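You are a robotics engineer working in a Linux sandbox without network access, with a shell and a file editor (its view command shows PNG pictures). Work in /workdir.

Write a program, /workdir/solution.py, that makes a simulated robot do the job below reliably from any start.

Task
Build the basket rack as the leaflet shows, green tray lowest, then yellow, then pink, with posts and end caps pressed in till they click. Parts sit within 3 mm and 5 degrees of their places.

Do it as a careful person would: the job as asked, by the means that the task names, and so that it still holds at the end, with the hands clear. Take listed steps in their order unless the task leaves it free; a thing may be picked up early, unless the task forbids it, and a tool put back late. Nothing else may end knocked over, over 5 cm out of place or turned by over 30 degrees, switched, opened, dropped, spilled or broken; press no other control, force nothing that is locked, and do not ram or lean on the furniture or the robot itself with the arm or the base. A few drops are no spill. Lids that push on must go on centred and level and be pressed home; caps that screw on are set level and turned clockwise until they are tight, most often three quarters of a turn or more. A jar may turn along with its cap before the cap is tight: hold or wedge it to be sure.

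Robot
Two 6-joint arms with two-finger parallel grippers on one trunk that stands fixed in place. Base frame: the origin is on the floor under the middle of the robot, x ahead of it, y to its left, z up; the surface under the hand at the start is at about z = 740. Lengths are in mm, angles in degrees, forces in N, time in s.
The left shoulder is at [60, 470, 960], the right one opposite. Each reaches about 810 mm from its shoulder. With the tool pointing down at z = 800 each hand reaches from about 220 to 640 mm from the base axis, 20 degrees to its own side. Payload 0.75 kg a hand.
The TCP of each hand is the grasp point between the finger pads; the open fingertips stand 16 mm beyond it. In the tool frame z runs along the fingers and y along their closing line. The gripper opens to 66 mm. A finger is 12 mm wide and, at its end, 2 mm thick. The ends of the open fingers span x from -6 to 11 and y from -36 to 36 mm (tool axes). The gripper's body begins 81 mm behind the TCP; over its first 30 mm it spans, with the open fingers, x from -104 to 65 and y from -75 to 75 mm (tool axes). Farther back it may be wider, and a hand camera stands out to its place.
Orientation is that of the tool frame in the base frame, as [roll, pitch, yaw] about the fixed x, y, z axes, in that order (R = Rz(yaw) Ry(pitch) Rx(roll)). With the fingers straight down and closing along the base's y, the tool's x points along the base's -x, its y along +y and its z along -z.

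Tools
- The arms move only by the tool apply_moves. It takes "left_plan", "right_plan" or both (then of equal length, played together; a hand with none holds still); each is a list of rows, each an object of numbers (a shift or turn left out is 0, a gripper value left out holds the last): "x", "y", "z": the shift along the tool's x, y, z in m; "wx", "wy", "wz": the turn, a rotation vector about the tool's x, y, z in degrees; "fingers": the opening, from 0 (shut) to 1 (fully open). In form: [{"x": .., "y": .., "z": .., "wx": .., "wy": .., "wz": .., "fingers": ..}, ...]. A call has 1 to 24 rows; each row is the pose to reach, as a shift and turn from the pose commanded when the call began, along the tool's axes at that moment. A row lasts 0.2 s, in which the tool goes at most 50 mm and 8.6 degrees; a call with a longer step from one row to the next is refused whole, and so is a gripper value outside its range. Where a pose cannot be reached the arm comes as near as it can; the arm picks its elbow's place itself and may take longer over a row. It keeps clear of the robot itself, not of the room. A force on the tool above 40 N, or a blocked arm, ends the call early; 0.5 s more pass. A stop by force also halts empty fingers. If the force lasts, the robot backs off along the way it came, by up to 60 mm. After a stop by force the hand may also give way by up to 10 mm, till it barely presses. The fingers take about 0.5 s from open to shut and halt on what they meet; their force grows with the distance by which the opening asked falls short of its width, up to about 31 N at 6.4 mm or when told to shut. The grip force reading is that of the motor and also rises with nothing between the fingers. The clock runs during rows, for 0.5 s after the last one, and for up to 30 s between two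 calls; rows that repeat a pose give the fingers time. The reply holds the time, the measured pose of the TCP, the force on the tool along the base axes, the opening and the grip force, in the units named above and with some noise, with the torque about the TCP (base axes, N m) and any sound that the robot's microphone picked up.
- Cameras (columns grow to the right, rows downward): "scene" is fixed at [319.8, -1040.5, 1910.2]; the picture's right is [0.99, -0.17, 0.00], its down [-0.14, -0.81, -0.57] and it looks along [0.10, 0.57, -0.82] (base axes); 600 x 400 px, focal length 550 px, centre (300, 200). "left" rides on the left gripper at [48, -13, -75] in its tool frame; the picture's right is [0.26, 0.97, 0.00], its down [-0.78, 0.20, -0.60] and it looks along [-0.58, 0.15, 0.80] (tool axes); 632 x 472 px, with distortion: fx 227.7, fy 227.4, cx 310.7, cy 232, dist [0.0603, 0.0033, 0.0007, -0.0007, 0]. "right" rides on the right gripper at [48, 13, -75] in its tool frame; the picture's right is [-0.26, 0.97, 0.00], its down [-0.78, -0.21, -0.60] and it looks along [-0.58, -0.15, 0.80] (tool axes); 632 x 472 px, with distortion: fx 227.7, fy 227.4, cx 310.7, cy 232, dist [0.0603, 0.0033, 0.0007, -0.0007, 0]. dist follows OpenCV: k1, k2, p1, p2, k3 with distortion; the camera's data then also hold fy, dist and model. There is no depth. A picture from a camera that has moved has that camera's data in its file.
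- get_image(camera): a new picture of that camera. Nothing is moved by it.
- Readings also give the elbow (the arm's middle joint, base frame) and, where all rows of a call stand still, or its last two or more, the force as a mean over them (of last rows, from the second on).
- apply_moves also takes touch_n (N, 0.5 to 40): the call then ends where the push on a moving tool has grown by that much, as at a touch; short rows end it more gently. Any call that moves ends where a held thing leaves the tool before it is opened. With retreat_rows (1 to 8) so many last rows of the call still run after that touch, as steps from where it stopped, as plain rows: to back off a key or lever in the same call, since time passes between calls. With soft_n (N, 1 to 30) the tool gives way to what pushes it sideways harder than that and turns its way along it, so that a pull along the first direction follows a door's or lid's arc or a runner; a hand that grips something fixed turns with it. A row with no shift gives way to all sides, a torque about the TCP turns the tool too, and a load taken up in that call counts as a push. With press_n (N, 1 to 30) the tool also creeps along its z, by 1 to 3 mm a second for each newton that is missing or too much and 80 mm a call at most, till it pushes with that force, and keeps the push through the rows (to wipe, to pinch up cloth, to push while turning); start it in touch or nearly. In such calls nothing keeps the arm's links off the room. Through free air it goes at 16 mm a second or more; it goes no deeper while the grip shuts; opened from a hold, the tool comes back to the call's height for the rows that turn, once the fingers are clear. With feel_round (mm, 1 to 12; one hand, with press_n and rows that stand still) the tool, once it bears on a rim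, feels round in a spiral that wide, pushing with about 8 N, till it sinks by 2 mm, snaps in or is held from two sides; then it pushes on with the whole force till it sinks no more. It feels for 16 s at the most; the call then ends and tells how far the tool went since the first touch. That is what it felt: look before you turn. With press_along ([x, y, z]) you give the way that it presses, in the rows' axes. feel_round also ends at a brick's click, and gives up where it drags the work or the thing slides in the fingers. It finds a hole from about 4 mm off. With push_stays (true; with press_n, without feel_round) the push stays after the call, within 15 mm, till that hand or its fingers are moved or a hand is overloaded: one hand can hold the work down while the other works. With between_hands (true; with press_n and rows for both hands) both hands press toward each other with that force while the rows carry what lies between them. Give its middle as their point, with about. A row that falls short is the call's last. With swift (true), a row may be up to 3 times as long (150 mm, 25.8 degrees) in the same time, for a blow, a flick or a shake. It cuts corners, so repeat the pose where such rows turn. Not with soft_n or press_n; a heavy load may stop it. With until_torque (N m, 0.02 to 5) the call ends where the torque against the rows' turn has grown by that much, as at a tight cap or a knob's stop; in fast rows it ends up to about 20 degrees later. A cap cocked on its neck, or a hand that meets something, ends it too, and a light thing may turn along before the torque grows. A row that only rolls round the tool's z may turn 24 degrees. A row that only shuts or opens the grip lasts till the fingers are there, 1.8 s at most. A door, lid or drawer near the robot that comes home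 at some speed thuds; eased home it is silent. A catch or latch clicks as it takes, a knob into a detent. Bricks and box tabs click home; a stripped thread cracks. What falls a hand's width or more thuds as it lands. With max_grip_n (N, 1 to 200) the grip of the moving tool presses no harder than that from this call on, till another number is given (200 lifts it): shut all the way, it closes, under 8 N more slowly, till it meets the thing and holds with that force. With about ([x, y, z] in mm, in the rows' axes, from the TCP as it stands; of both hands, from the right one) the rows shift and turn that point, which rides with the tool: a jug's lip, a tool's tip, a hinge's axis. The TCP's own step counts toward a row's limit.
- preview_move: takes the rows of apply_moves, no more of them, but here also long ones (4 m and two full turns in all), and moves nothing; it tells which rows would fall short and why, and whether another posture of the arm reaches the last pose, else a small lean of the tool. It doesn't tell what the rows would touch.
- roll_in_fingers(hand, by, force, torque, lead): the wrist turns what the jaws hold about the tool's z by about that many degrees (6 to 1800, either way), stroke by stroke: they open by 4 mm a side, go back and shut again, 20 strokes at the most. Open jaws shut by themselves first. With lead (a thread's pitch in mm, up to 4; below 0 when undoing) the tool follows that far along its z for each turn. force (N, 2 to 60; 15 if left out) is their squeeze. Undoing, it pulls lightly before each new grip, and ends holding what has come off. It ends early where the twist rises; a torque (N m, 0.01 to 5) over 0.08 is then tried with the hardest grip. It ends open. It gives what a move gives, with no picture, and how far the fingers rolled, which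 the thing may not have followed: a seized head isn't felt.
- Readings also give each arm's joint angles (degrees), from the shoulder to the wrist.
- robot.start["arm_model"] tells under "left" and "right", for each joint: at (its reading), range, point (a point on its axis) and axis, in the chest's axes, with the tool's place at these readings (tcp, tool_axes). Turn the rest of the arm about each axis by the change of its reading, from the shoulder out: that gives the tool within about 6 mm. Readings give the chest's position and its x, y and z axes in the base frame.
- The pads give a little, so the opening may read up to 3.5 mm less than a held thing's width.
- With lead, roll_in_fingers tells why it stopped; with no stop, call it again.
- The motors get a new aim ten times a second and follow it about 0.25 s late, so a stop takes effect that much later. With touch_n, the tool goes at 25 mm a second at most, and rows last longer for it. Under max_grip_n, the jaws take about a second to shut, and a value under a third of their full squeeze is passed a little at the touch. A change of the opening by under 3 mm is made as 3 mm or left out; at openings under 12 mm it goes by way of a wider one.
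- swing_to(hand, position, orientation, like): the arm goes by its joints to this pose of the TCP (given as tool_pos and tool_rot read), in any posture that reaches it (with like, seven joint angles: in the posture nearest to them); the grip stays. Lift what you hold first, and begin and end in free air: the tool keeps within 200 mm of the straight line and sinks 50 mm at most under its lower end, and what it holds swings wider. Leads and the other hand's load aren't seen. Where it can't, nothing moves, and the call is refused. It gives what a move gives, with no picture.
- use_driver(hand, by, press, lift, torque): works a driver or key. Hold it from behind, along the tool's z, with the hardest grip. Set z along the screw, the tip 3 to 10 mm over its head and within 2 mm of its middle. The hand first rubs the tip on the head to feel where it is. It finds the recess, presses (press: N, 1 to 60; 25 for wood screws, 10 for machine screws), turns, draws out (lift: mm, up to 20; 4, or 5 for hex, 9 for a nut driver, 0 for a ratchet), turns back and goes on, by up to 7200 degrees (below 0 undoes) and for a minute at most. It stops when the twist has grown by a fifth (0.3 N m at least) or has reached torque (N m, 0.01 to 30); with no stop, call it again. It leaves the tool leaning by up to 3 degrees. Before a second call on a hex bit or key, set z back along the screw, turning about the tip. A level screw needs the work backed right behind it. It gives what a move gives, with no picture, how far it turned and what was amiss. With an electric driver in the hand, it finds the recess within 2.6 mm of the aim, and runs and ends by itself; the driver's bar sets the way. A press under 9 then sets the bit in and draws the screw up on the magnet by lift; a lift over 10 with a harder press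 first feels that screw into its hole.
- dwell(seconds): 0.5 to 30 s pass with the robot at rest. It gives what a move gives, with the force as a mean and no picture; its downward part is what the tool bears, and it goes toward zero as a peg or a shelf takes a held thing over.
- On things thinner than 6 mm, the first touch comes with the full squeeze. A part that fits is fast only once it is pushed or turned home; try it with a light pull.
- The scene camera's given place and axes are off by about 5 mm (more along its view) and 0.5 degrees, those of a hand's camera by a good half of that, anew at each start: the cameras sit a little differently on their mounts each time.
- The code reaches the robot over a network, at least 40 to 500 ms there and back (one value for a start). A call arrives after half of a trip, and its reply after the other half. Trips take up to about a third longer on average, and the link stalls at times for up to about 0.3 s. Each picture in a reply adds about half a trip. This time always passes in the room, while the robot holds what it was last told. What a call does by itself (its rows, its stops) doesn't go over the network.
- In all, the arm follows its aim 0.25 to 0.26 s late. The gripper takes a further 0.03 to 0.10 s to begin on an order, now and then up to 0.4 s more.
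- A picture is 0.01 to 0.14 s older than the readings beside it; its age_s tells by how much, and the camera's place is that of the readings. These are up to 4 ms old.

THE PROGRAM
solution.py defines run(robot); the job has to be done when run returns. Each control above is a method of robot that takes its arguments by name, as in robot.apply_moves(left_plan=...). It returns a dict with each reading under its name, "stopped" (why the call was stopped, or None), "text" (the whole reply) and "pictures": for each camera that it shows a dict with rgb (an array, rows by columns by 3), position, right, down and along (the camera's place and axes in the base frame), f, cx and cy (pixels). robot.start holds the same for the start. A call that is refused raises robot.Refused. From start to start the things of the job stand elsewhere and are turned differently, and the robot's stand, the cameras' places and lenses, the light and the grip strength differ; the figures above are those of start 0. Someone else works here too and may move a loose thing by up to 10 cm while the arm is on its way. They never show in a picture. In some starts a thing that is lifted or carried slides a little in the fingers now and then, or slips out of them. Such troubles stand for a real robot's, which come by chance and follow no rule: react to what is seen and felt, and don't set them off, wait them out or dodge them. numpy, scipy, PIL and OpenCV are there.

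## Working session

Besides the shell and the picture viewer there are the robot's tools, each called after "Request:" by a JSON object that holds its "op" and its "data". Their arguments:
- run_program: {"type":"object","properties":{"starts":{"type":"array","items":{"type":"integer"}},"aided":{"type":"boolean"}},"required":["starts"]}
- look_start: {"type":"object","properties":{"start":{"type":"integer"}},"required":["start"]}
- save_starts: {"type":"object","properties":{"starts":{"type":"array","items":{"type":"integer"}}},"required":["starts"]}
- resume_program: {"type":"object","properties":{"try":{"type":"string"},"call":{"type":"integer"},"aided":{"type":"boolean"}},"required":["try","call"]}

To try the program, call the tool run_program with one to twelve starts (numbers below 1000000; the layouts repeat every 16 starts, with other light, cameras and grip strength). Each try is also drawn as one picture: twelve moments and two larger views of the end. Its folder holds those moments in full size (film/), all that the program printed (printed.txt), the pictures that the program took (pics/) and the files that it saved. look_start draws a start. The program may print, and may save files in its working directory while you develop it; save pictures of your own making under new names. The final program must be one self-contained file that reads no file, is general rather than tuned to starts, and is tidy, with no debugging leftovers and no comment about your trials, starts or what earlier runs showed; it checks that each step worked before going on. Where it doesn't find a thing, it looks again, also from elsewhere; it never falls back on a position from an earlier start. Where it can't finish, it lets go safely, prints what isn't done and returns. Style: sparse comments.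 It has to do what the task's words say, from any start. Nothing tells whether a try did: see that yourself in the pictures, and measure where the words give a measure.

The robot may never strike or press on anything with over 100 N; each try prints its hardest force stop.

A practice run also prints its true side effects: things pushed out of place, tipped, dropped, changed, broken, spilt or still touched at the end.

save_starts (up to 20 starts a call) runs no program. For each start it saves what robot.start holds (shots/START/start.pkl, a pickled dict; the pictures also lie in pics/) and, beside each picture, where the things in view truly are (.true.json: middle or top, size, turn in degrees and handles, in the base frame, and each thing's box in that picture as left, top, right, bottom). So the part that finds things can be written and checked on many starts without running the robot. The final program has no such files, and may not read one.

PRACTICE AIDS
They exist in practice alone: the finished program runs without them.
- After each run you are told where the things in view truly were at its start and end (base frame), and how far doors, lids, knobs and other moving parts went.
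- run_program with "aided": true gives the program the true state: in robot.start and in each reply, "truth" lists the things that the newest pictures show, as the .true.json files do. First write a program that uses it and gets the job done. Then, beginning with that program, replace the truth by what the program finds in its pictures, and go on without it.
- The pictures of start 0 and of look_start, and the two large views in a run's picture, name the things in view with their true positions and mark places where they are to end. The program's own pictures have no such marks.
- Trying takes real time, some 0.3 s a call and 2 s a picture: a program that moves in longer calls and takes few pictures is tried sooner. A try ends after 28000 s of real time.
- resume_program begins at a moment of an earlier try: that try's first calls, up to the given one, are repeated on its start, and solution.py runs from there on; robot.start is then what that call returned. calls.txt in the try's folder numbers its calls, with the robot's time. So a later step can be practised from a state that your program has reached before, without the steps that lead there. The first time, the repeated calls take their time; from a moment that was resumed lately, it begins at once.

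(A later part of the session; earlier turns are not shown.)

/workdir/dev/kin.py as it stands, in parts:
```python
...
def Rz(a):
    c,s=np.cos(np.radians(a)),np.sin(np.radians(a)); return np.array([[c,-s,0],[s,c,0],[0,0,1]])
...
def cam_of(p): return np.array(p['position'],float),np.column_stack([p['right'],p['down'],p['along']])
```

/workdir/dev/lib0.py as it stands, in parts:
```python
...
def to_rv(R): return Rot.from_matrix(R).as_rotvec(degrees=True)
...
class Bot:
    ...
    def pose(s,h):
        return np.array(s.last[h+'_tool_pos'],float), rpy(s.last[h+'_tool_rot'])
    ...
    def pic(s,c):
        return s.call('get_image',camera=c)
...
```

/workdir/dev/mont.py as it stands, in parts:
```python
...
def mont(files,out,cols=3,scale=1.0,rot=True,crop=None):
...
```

View /workdir/v/a.png

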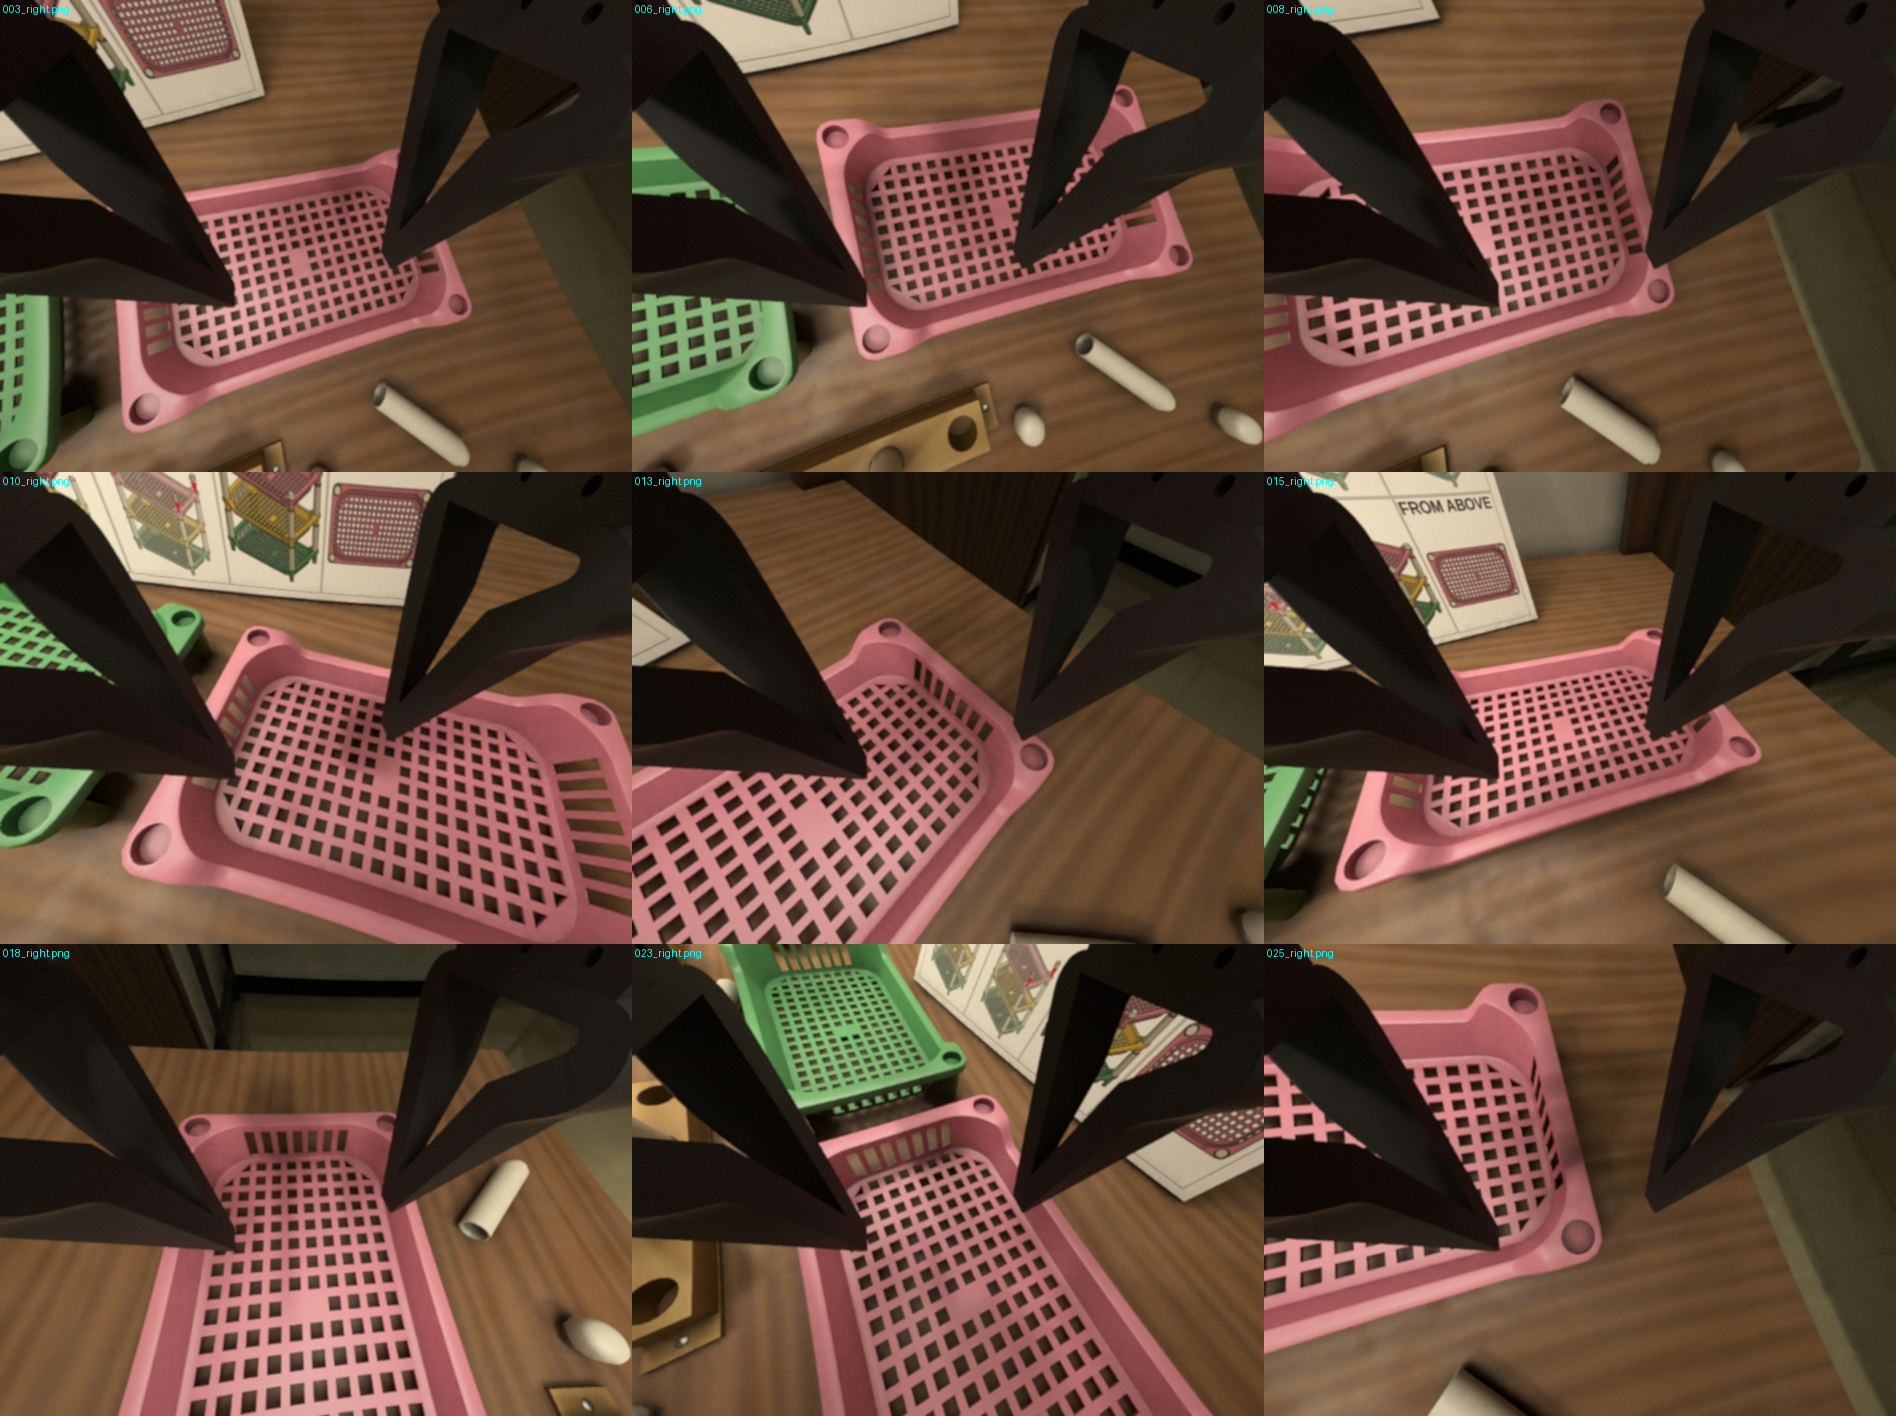

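View /workdir/v/b.png

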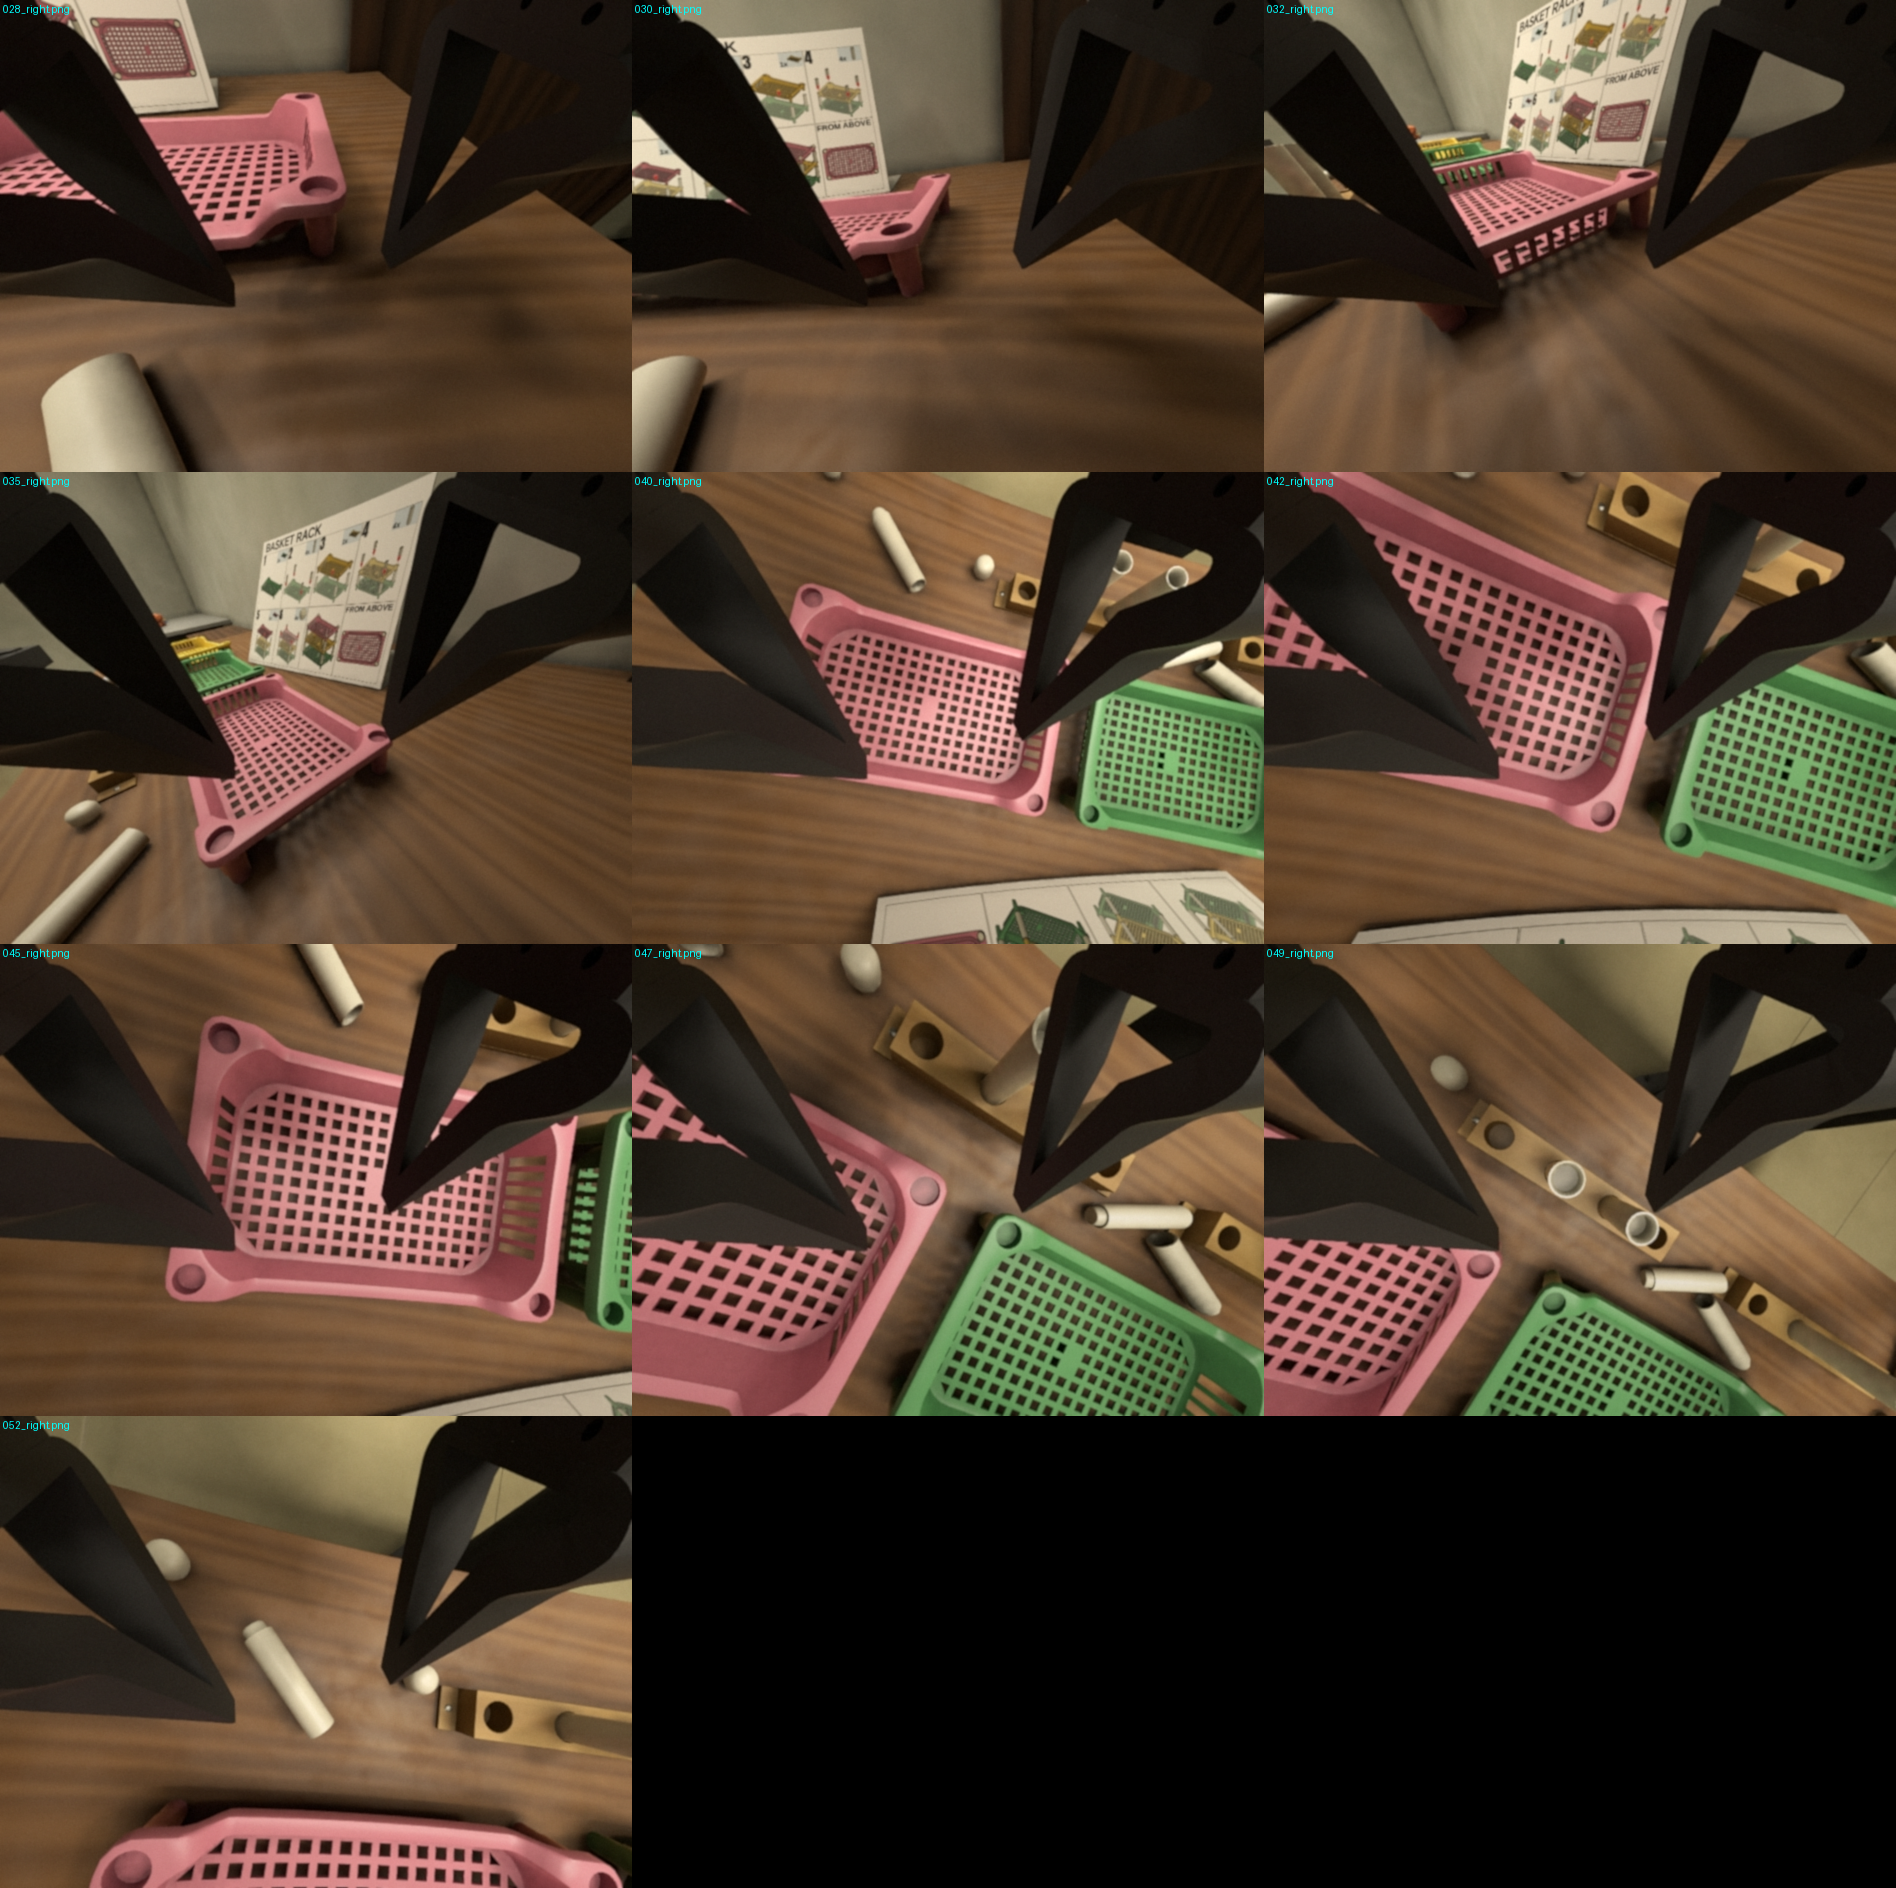

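```bash
cd /workdir; cat > dev/vis.py <<'EOF'

class View:
    def __init__(s,pic):
        s.rgb=np.asarray(pic['rgb']); s.h,s.w=s.rgb.shape[:2]
        s.K=np.array([[pic['f'],0,pic['cx']],[0,pic.get('fy',pic['f']),pic['cy']],[0,0,1.]])
        s.dist=np.array(pic.get('dist',np.zeros(5)),float)
        s.p,R=cam_of(pic); u,_,v=np.linalg.svd(R); s.R=u@v
    def rays(s,px):
        n=cv2.undistortPointsIter(np.asarray(px,float).reshape(-1,1,2)+OFF,s.K,s.dist,None,None,(3,30,1e-9)).reshape(-1,2)
        return np.column_stack([n,np.ones(len(n))])
    def pix(s,c):
        c=np.asarray(c,float); z=np.maximum(c[...,2],1e-3); x=np.clip(c[...,0]/z,-3,3); y=np.clip(c[...,1]/z,-3,3); r=x*x+y*y
        k1,k2,p1,p2,k3=s.dist; g=1+r*(k1+r*(k2+r*k3))
        return np.stack([s.K[0,0]*(x*g+2*p1*x*y+p2*(r+2*x*x))+s.K[0,2]-OFF, s.K[1,1]*(y*g+p1*(r+2*y*y)+2*p2*x*y)+s.K[1,2]-OFF],-1)
    def proj(s,P): return s.pix((np.asarray(P,float)-s.p)@s.R)
    def onplane(s,px,z):
        d=s.rays(px)@s.R.T; return s.p+d*((z-s.p[2])/d[:,2])[:,None]
OFF=0.0
def rect(v,x0,x1,y0,y1,z,k=4,pose=None):
    X,Y=np.meshgrid(np.arange(x0,x1,1/k),np.arange(y1,y0,-1/k)); P=np.stack([X,Y,0*X+z],-1)
    u=(v.proj(P) if pose is None else v.pix(P@pose[1].T+pose[0])).astype(np.float32)
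    return cv2.remap(v.rgb,u[...,0],u[...,1],cv2.INTER_CUBIC)
EOF
cat > /tmp/t.py <<'EOF'
exec(open('dev/lib0.py').read()+open('dev/kin.py').read()+open('dev/vis.py').read())
import sys; sys.path.insert(0,'dev'); from mont import mont
L=pickle.load(open('runs/003_start0/log.pkl','rb'))
V=[View(r['pictures']['right']) for n,kw,r,c in L if n=='get_image']
mont([rect(V[i],460,700,-640,-310,748,2) for i in (0,3,13,15)],'v/a.png',4,1,False)
EOF
python3 /tmp/t.py
```

```text
(no output)
```

View /workdir/v/a.png

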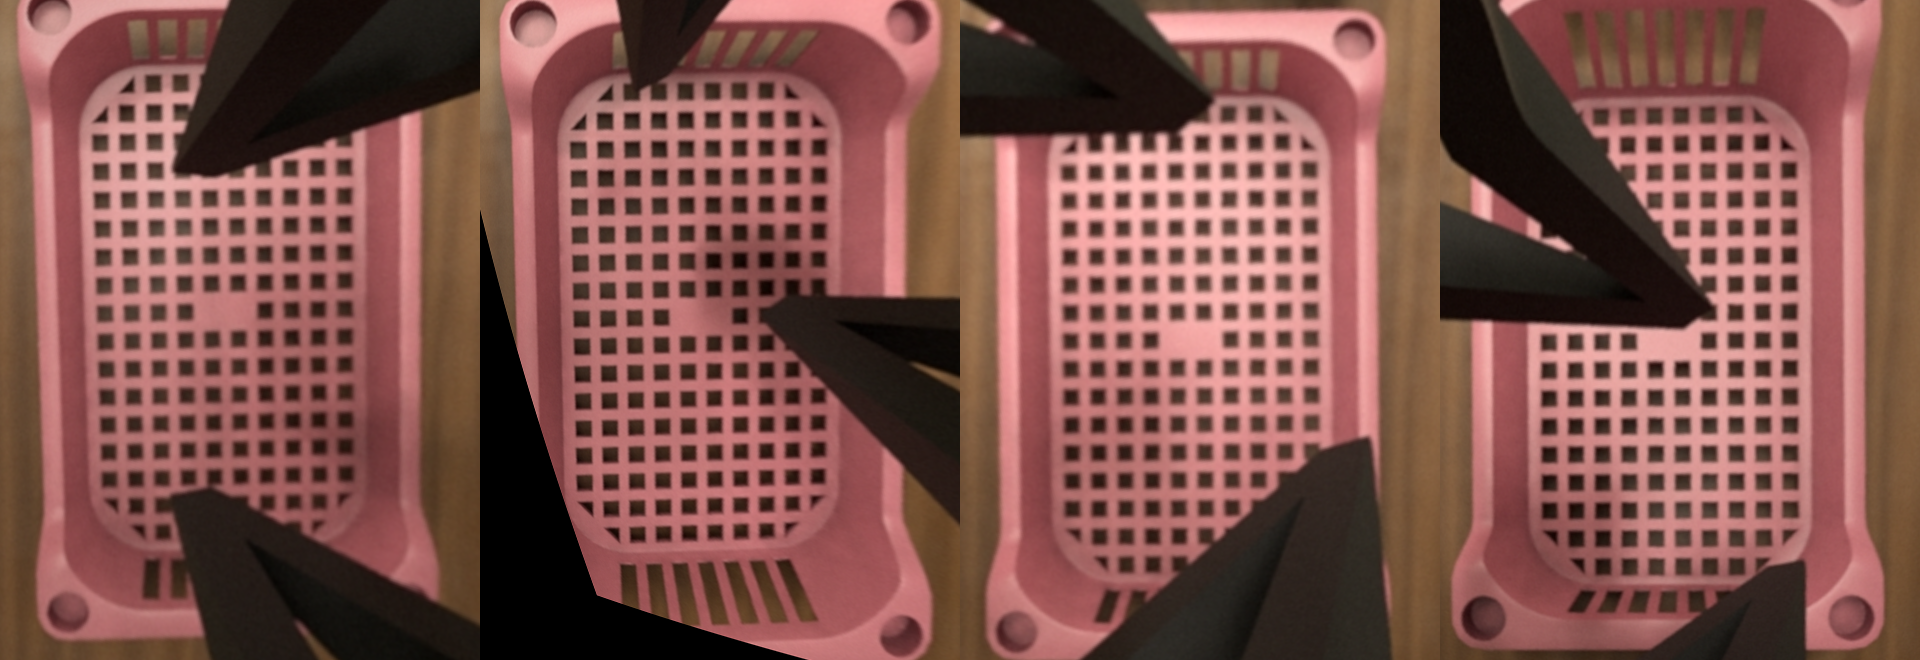

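```bash
cd /workdir; cat > dev/grid.py <<'EOF'

from scipy.spatial import cKDTree
from scipy.optimize import least_squares
from scipy import ndimage as ndi
PITCH=np.array([13.9,13.4]); GRID_Z=8.0
CHAN={'green':np.array([-.5,1,0]),'yellow':np.array([.5,.5,-1]),'pink':np.array([1,-1,1.])}
def cell_kind(i,j):
    a,b=np.abs(i),np.abs(j+.5)
    k=np.where((a<=8)&(b<5)&~((a==0)&(b<1))&(a+b<12),2,0)
    return np.where((k==2)&(a+b>11),1,k)
def cell_xyz(ij): return np.column_stack([ij[:,0]*PITCH[0],(ij[:,1]+.5)*PITCH[1],np.full(len(ij),GRID_Z)])
def grid_blobs(v,colour,p,R,k=2.0,half=(170,120)):
    U,V=np.meshgrid(np.arange(-half[0],half[0],1/k),np.arange(-half[1],half[1],1/k))
    c=(np.stack([U,V,0*U+GRID_Z],-1)@R.T+p-v.p)@v.R
    px=v.pix(c).astype(np.float32)
    ch=v.rgb.astype(np.float32)@CHAN[colour].astype(np.float32)
    a=cv2.remap(ch,px[...,0],px[...,1],cv2.INTER_CUBIC,borderValue=0); a[c[...,2]<10]=0
    a=cv2.GaussianBlur(a,(0,0),.5*k)
    n=int(11*k)|1
    top=cv2.morphologyEx(a,cv2.MORPH_CLOSE,np.ones((n,n),np.uint8))
    d=(top-a)/np.maximum(top,25)
    peak=cv2.dilate(d,np.ones((n,n),np.uint8))
    m=(d>.5*peak)&(peak>.2)&(top>25)
    cnt,lab,st,cen=cv2.connectedComponentsWithStats(m.astype(np.uint8),connectivity=4)
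    w=np.clip(d/np.maximum(peak,.01)-.35,0,.4); lab2=cv2.dilate(lab.astype(np.float32),np.ones((3,3),np.uint8)).astype(int)
    W=np.bincount(lab2.ravel(),w.ravel(),cnt)+1e-9
    u=np.bincount(lab2.ravel(),(w*U).ravel(),cnt)/W; vv=np.bincount(lab2.ravel(),(w*V).ravel(),cnt)/W
    ar=st[:,4]/k/k; ok=(ar>14)&(ar<90)&(st[:,2]<12.5*k)&(st[:,3]<12.5*k)&(st[:,4]>.5*st[:,2]*st[:,3]); ok[0]=False
    uv=np.column_stack([u,vv])[ok]
    rays=(np.column_stack([uv,np.full(len(uv),GRID_Z)])@R.T+p-v.p)@v.R
    return uv,rays/rays[:,2:],ar[ok],(a,top,d,m)
def lattice(uv):
    tree=cKDTree(uv); pr=tree.query_pairs(18,output_type='ndarray'); d=uv[pr[:,1]]-uv[pr[:,0]]
    d=d[np.hypot(*d.T)>10]
    if len(d)<12: return None
    ang=np.angle(np.exp(4j*np.arctan2(d[:,1],d[:,0])).sum())/4; L=np.median(np.hypot(*d.T))
    B=np.array([[np.cos(ang),np.sin(ang)],[-np.sin(ang),np.cos(ang)]])*L
    best={}; seen=set()
    for s in range(len(uv)):
        if s in seen: continue
        cells={(0,0):s}; used={s}; todo=[((0,0),B)]
        while todo:
            c,b=todo.pop(0)
            for ax,sg in ((0,1),(0,-1),(1,1),(1,-1)):
                nc=(c[0]+sg*(ax==0),c[1]+sg*(ax==1))
                if nc in cells: continue
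                e,t=tree.query(uv[cells[c]]+sg*b[ax])
                if e<2.6 and t not in used:
                    nb=b.copy(); nb[ax]=.6*b[ax]+.4*sg*(uv[t]-uv[cells[c]]); cells[nc]=t; used.add(t); todo.append((nc,nb))
        seen|=used
        if len(cells)>len(best): best=cells
    if len(best)<12: return None
    return np.array(list(best.keys())),np.array(list(best.values()))
def fit_pose(v,X,rays,p,R,it=8):
    Rc,pc=v.R.T@R,v.R.T@(p-v.p)
    for n in range(it):
        Y=X@Rc.T; c=Y+pc; z=c[:,2:]; e=(rays[:,:2]-c[:,:2]/z)
        Jp=np.zeros((len(X),2,3)); Jp[:,0,0]=Jp[:,1,1]=1/z[:,0]; Jp[:,:,2]=-c[:,:2]/z**2
        J=np.concatenate([Jp,np.cross(Y[:,None,:],Jp)],2)
        r=np.hypot(*e.T)*z[:,0]; w=z[:,0]/np.sqrt(1+(r/max(.3,2*np.median(r)))**4)
        Jw=(J*w[:,None,None]).reshape(-1,6); x=np.linalg.lstsq(Jw,(e*w[:,None]).ravel(),rcond=None)[0]
        pc=pc+x[:3]; Rc=Rot.from_rotvec(x[3:]).as_matrix()@Rc
    return v.R@pc+v.p,v.R@Rc,r
def find_grid(v,colour,p,R):
    p0=p
    uv,rays,ar,_=grid_blobs(v,colour,p,R)
    lat=lattice(uv) if len(uv)>=12 else None
    if lat is None: return None
    ij,idx=lat; ij=ij+np.round(np.mean(uv[idx]/PITCH-[0,.5]-ij,0)).astype(int)
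    p,R,r=fit_pose(v,cell_xyz(ij),rays[idx],p,R)
    uv,rays,ar,(a,top,d,m)=grid_blobs(v,colour,p,R)
    ij=np.round(uv/PITCH-[0,.5]).astype(int); ok=np.hypot(*(uv-cell_xyz(ij)[:,:2]).T)<1.5
    ij,rays,ar=ij[ok],rays[ok],ar[ok]
    if len(ij)<12: return None
    I,J=[g.ravel() for g in np.meshgrid(np.arange(-11,12),np.arange(-8,8))]
    c=np.round((cell_xyz(np.column_stack([I,J]))[:,:2]+[170,120])*2).astype(int)
    solid=(d[c[:,1],c[:,0]]<.1)&(a[c[:,1],c[:,0]]>.55*np.median(top[m]))
    sc=[]
    for di in range(-4,5):
        for dj in range(-4,5):
            s=-3*(cell_kind(ij[:,0]+di,ij[:,1]+dj)==0).sum()-(cell_kind(I[solid]+di,J[solid]+dj)==2).sum()
            sc.append((s,di,dj))
    sc.sort(reverse=True); _,di,dj=sc[0]
    ij=ij+[di,dj]; p=p-R@np.array([di*PITCH[0],dj*PITCH[1],0])
    ok=(cell_kind(*ij.T)==2)
    p,R,r=fit_pose(v,cell_xyz(ij[ok]),rays[ok],p,R)
    return dict(p=p,R=R,n=int(ok.sum()),res=float(np.median(r)),margin=sc[0][0]-sc[1][0],score=sc[0][0],ij=ij[ok],rays=rays[ok],r=r,area=np.median(ar))
EOF
cat > dev/all.py <<'EOF'
for _f in ('lib0','kin','vis','grid'): exec(open(f'/workdir/dev/{_f}.py').read())
import sys; sys.path.insert(0,'/workdir/dev'); from mont import mont
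np.set_printoptions(precision=2,suppress=True,linewidth=170)
EOF
cat > /tmp/t.py <<'EOF'
exec(open('dev/all.py').read())
L=pickle.load(open('runs/003_start0/log.pkl','rb'))
V=[View(r['pictures']['right']) for n,kw,r,c in L if n=='get_image']
out=[]
for i,v in enumerate(V):
  for col,p0 in (('pink',[572,-475,740.]),('green',[572,-160,740.])):
    t=time.time(); g=find_grid(v,col,np.array(p0),Rz(-90))
    if g: print(i,col,g['n'],'%.2f'%g['res'],g['margin'],g['score'],g['area'],g['p']-p0,to_rv(g['R']@Rz(90)),'%.2f'%(time.time()-t)); out.append((i,col,g))
pickle.dump(out,open('/tmp/g.pkl','wb'))
EOF
python3 /tmp/t.py
```

```text
0 pink 129 0.33 12 0 54.25 [0.18 9.94 1.15] [2.23 1.6  1.08] 0.13
1 pink 106 0.32 14 0 54.5 [ 1.64  9.28 -2.29] [2.23 1.13 0.89] 0.07
1 green 15 0.08 1 0 62.25 [-3.52 25.88 12.96] [3.67 0.76 0.94] 0.07
2 pink 96 0.28 16 -3 57.0 [0.25 9.45 3.97] [2.78 1.37 0.86] 0.07
3 pink 151 0.30 26 0 57.25 [-1.81  7.11 -0.61] [1.56 1.52 0.78] 0.07
3 green 13 0.11 0 0 56.875 [-6.1  27.36  7.71] [2.77 1.12 0.97] 0.07
4 pink 101 0.28 8 -3 59.125 [1.83 7.39 5.23] [2.37 0.78 1.07] 0.07
5 pink 127 0.17 11 0 51.25 [-0.17  8.04  1.23] [1.4  1.52 0.65] 0.07
6 pink 110 0.31 14 0 60.0 [4.51 2.93 3.01] [ 1.32 -0.28  0.93] 0.07
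7 pink 116 0.30 10 -3 59.5 [-5.38  3.53 -0.1 ] [1.29 1.61 0.72] 0.07
7 green 140 0.12 8 -9 51.0 [-9.51  7.43  5.87] [1.71 1.23 0.82] 0.07
8 pink 46 0.18 3 0 57.75 [ 0.28 -5.47  5.68] [2.83 0.83 0.8 ] 0.07
9 pink 64 0.12 4 -10 50.5 [-1.16  3.75  4.21] [1.06 0.57 0.65] 0.07
11 pink 25 0.14 0 -8 56.0 [-3.68  3.39  6.58] [ 1.35 -0.67  1.04] 0.07
12 pink 115 0.10 5 -7 51.5 [-3.41  5.18  5.96] [ 1.36 -0.63  1.39] 0.07
13 pink 137 0.36 16 0 52.5 [ 3.35 -4.83  1.66] [ 0.19 -1.34  0.63] 0.07
13 green 142 0.14 2 -6 52.75 [-0.02 -0.31  0.43] [ 0.78 -0.51  0.54] 0.07
14 pink 90 0.17 15 0 58.0 [ 4.23 -6.11  2.39] [-0.57 -1.87  0.53] 0.07
14 green 140 0.13 3 -8 56.5 [ 2.31 -2.46  0.98] [ 0.69 -0.56  0.24] 0.07
15 pink 122 0.26 25 0 57.5 [ 2.23 -6.14  1.25] [ 0.51 -0.82  0.34] 0.07
16 pink 39 0.08 1 0 58.75 [ 5.68 -6.04  4.67] [-0.19 -0.01 -0.51] 0.07
16 green 125 0.14 2 -6 55.75 [ 7.82 -3.71  4.07] [ 0.72 -0.82  0.05] 0.07
17 pink 51 0.07 3 0 57.75 [ 6.8  -5.09  5.76] [ 0.11 -0.12 -0.34] 0.06
17 green 82 0.11 15 -1 52.5 [ 8.75 -3.46  6.15] [ 0.7  -0.62  0.11] 0.07
18 pink 26 0.06 0 0 58.75 [6.01 6.45 5.35] [-0.1  -0.48 -0.04] 0.06
```

```bash
cd /workdir; cat > /tmp/t.py <<'EOF'
exec(open('dev/all.py').read())
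L=pickle.load(open('runs/003_start0/log.pkl','rb'))
V=[View(r['pictures']['right']) for n,kw,r,c in L if n=='get_image']
G=[x for x in pickle.load(open('/tmp/g.pkl','rb')) if x[2]['n']>45]
def resid(x,show=False):
    global PITCH
    PITCH=np.array([13.9,x[0]]); E=[];IJ=[]
    for i,col,g in G:
        v=V[i]; X=cell_xyz(g['ij']); rays=g['rays'].copy(); rays[:,:2]=rays[:,:2]*(1+x[1]+x[4]*(rays[:,:2]**2).sum(1)[:,None])+x[2:4]/228
        p,R,r=fit_pose(v,X,rays,g['p'],g['R'],4)
        d=rays@v.R.T@R; o=R.T@(v.p-p); P=o+d*((GRID_Z-o[2])/d[:,2])[:,None]
        e=((P-X)[:,:2]); E.append(e*np.abs(d[:,2:])/np.linalg.norm(d,axis=1)[:,None]); IJ.append(g['ij'])
    E=np.concatenate(E);IJ=np.concatenate(IJ)
    if show:
        print('u',np.array([np.median(E[IJ[:,0]==i,0]) for i in range(-8,9)]))
        print('v',np.array([np.median(E[IJ[:,1]==i,1]) for i in range(-5,5)]))
        print(np.median(np.hypot(*E.T)))
    return E.ravel()
s=least_squares(lambda x:resid([x[0],0,0,0,0] and np.array([x[0],0,0,0,0])),[13.4],loss='soft_l1',f_scale=.1,diff_step=1e-3); print(s.x); resid(np.array([s.x[0],0,0,0,0]),True)
s=least_squares(lambda x:resid(x-1),np.array([13.4,0,0,0,0])+1,loss='soft_l1',f_scale=.1,diff_step=1e-3); np.set_printoptions(precision=4);print(s.x-1); resid(s.x-1,True)
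EOF
python3 /tmp/t.py
```

```text
[13.23]
u [-0.06  0.01 -0.01  0.01  0.01  0.01  0.    0.   -0.   -0.   -0.   -0.    0.   -0.01 -0.    0.   -0.01]
v [-0.01  0.01  0.01  0.01  0.    0.   -0.02 -0.01 -0.01  0.02]
0.04909720829603005
[13.23   -0.0004  0.4235  0.4624 -0.0001]
u [-0.0478  0.012  -0.0067  0.0099  0.0065  0.0052 -0.0038  0.001  -0.001  -0.0012 -0.0017 -0.0033  0.0079 -0.0033 -0.0026  0.0046 -0.022 ]
v [-0.0143  0.0093  0.0065  0.0122  0.0031  0.0038 -0.015  -0.0104 -0.0055  0.0146]
0.04625124447585592
```

```bash
cd /workdir; sed -i 's/^OFF=0.0/OFF=0.5/' dev/vis.py; sed -i 's/PITCH=np.array(\[13.9,13.4\])/PITCH=np.array([13.9,13.23])/' dev/grid.py; cat > /tmp/t.py <<'EOF'
exec(open('dev/all.py').read())
L=pickle.load(open('runs/003_start0/log.pkl','rb'))
V=[View(r['pictures']['right']) for n,kw,r,c in L if n=='get_image']
G=[]
for i,v in enumerate(V):
    g=find_grid(v,'pink',np.array([572,-475,740.]),Rz(-90))
    if g and g['margin']>2 and g['n']>40: G.append((i,g))
pickle.dump(G,open('/tmp/g.pkl','wb'))
ims=[]
for i,g in G:
    v=V[i]; pose=(v.R.T@(g['p']-v.p),v.R.T@g['R'])
    im=rect(v,-150,150,-100,100,44,2,pose)
    for su in (-1,1):
        for sv in (-1,1):
            cv2.circle(im,(int((150+su*126)*2),int((100-sv*74)*2)),17,(0,255,255),1)
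    cv2.rectangle(im,(21,25),(579,375),(0,255,255),1)
    ims.append(im)
mont(ims[:12],'v/a.png',3,1,False)
EOF
python3 /tmp/t.py
```

```text
(no output)
```

View /workdir/v/a.png

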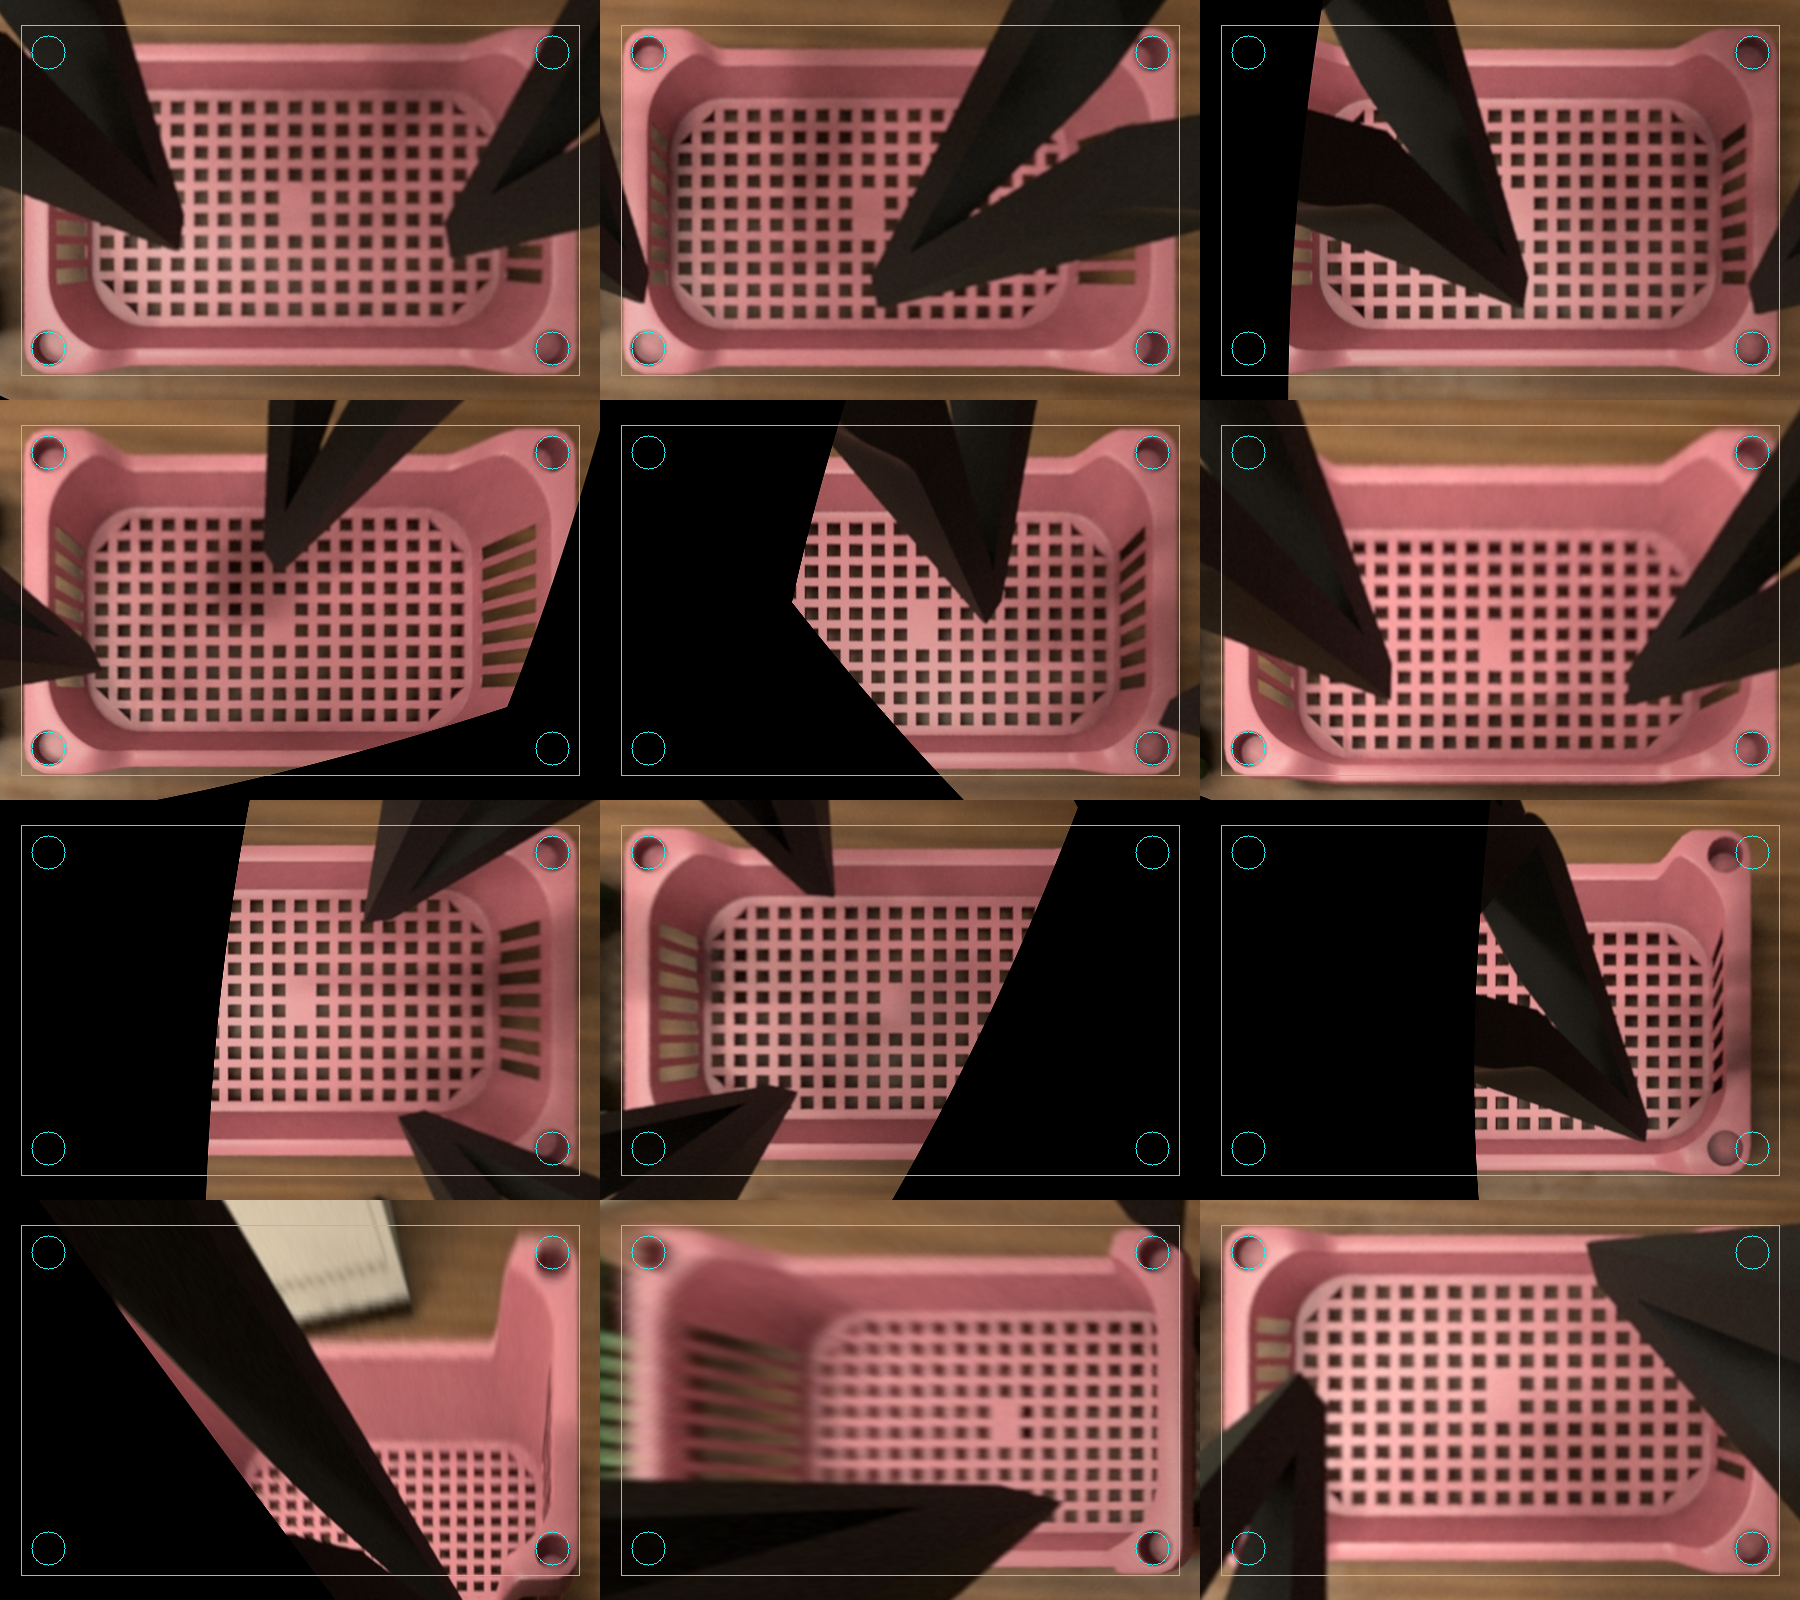

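```bash
cd /workdir; cat > /tmp/t.py <<'EOF'
exec(open('dev/all.py').read())
from scipy.optimize import minimize
L=pickle.load(open('runs/003_start0/log.pkl','rb'))
V=[View(r['pictures']['right']) for n,kw,r,c in L if n=='get_image']
G=[x for x in pickle.load(open('/tmp/g.pkl','rb')) if x[0]!=8]
th=np.linspace(0,2*np.pi,48,endpoint=False)
gray={i:V[i].rgb.astype(np.float32).mean(2) for i,g in G}
def score(x):
    s=0
    for i,g in G:
        for su in (-1,1):
            for sv in (-1,1):
                f=[]
                for r in (x[3]+.6,x[3]-.6):
                    P=np.column_stack([su*x[0]+r*np.cos(th),sv*x[1]+r*np.sin(th),0*th+x[2]])@g['R'].T+g['p']
                    u=V[i].proj(P); f.append(ndi.map_coordinates(gray[i],u.T[::-1],order=1))
                if f[0].min()>60: s+=np.abs(f[0]-f[1]).sum()
    return -s
r=minimize(score,[126,74,44,8.5],method='Nelder-Mead',options=dict(initial_simplex=np.array([126,74,44,8.5])+np.vstack([np.zeros(4),np.eye(4)*.5]))); print(r.x,r.fun)
for i in (7,13,14,16,17):
    a=find_grid(V[i],'pink',np.array([572,-475,740.]),Rz(-90)); b=find_grid(V[i],'green',np.array([572,-160,740.]),Rz(-90))
    print(a['R'].T@(b['p']-a['p']),to_rv(a['R'].T@b['R']))
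# vertical-plane sections
ims=[]
for i,g in G:
    if i in (9,12,3,6,15,5):
        v=V[i]
        for (su,sv) in ((1,-1),):
            A,Z=np.meshgrid(np.arange(60,160,.2),np.arange(60,-10,-.2))
            P=np.stack([su*A,0*A+sv*74,Z],-1)@g['R'].T+g['p']; u=v.proj(P).astype(np.float32)
            im=cv2.remap(v.rgb,u[...,0],u[...,1],cv2.INTER_CUBIC); im=(255*(im/255.)**.6).astype(np.uint8)
            for z in range(0,50,10): cv2.line(im,(0,(60-z)*5),(500,(60-z)*5),(0,255,255),1)
            cv2.line(im,(330,0),(330,350),(0,255,255),1)
            ims.append(im)
mont(ims,'v/a.png',3,1,False)
EOF
python3 /tmp/t.py
```

```text
[126.33  73.92  42.94   8.92] -54737.6328125
[-315.61    0.02    0.11] [ 0.06  0.05 -0.01]
[-315.41    0.04   -0.16] [-0.07 -0.02  0.  ]
[-315.33    0.02   -0.58] [-0.09 -0.12 -0.01]
[-301.52   -0.3    -0.06] [0.11 0.03 0.07]
[-315.39   -0.12   -0.  ] [0.13 0.06 0.06]
```

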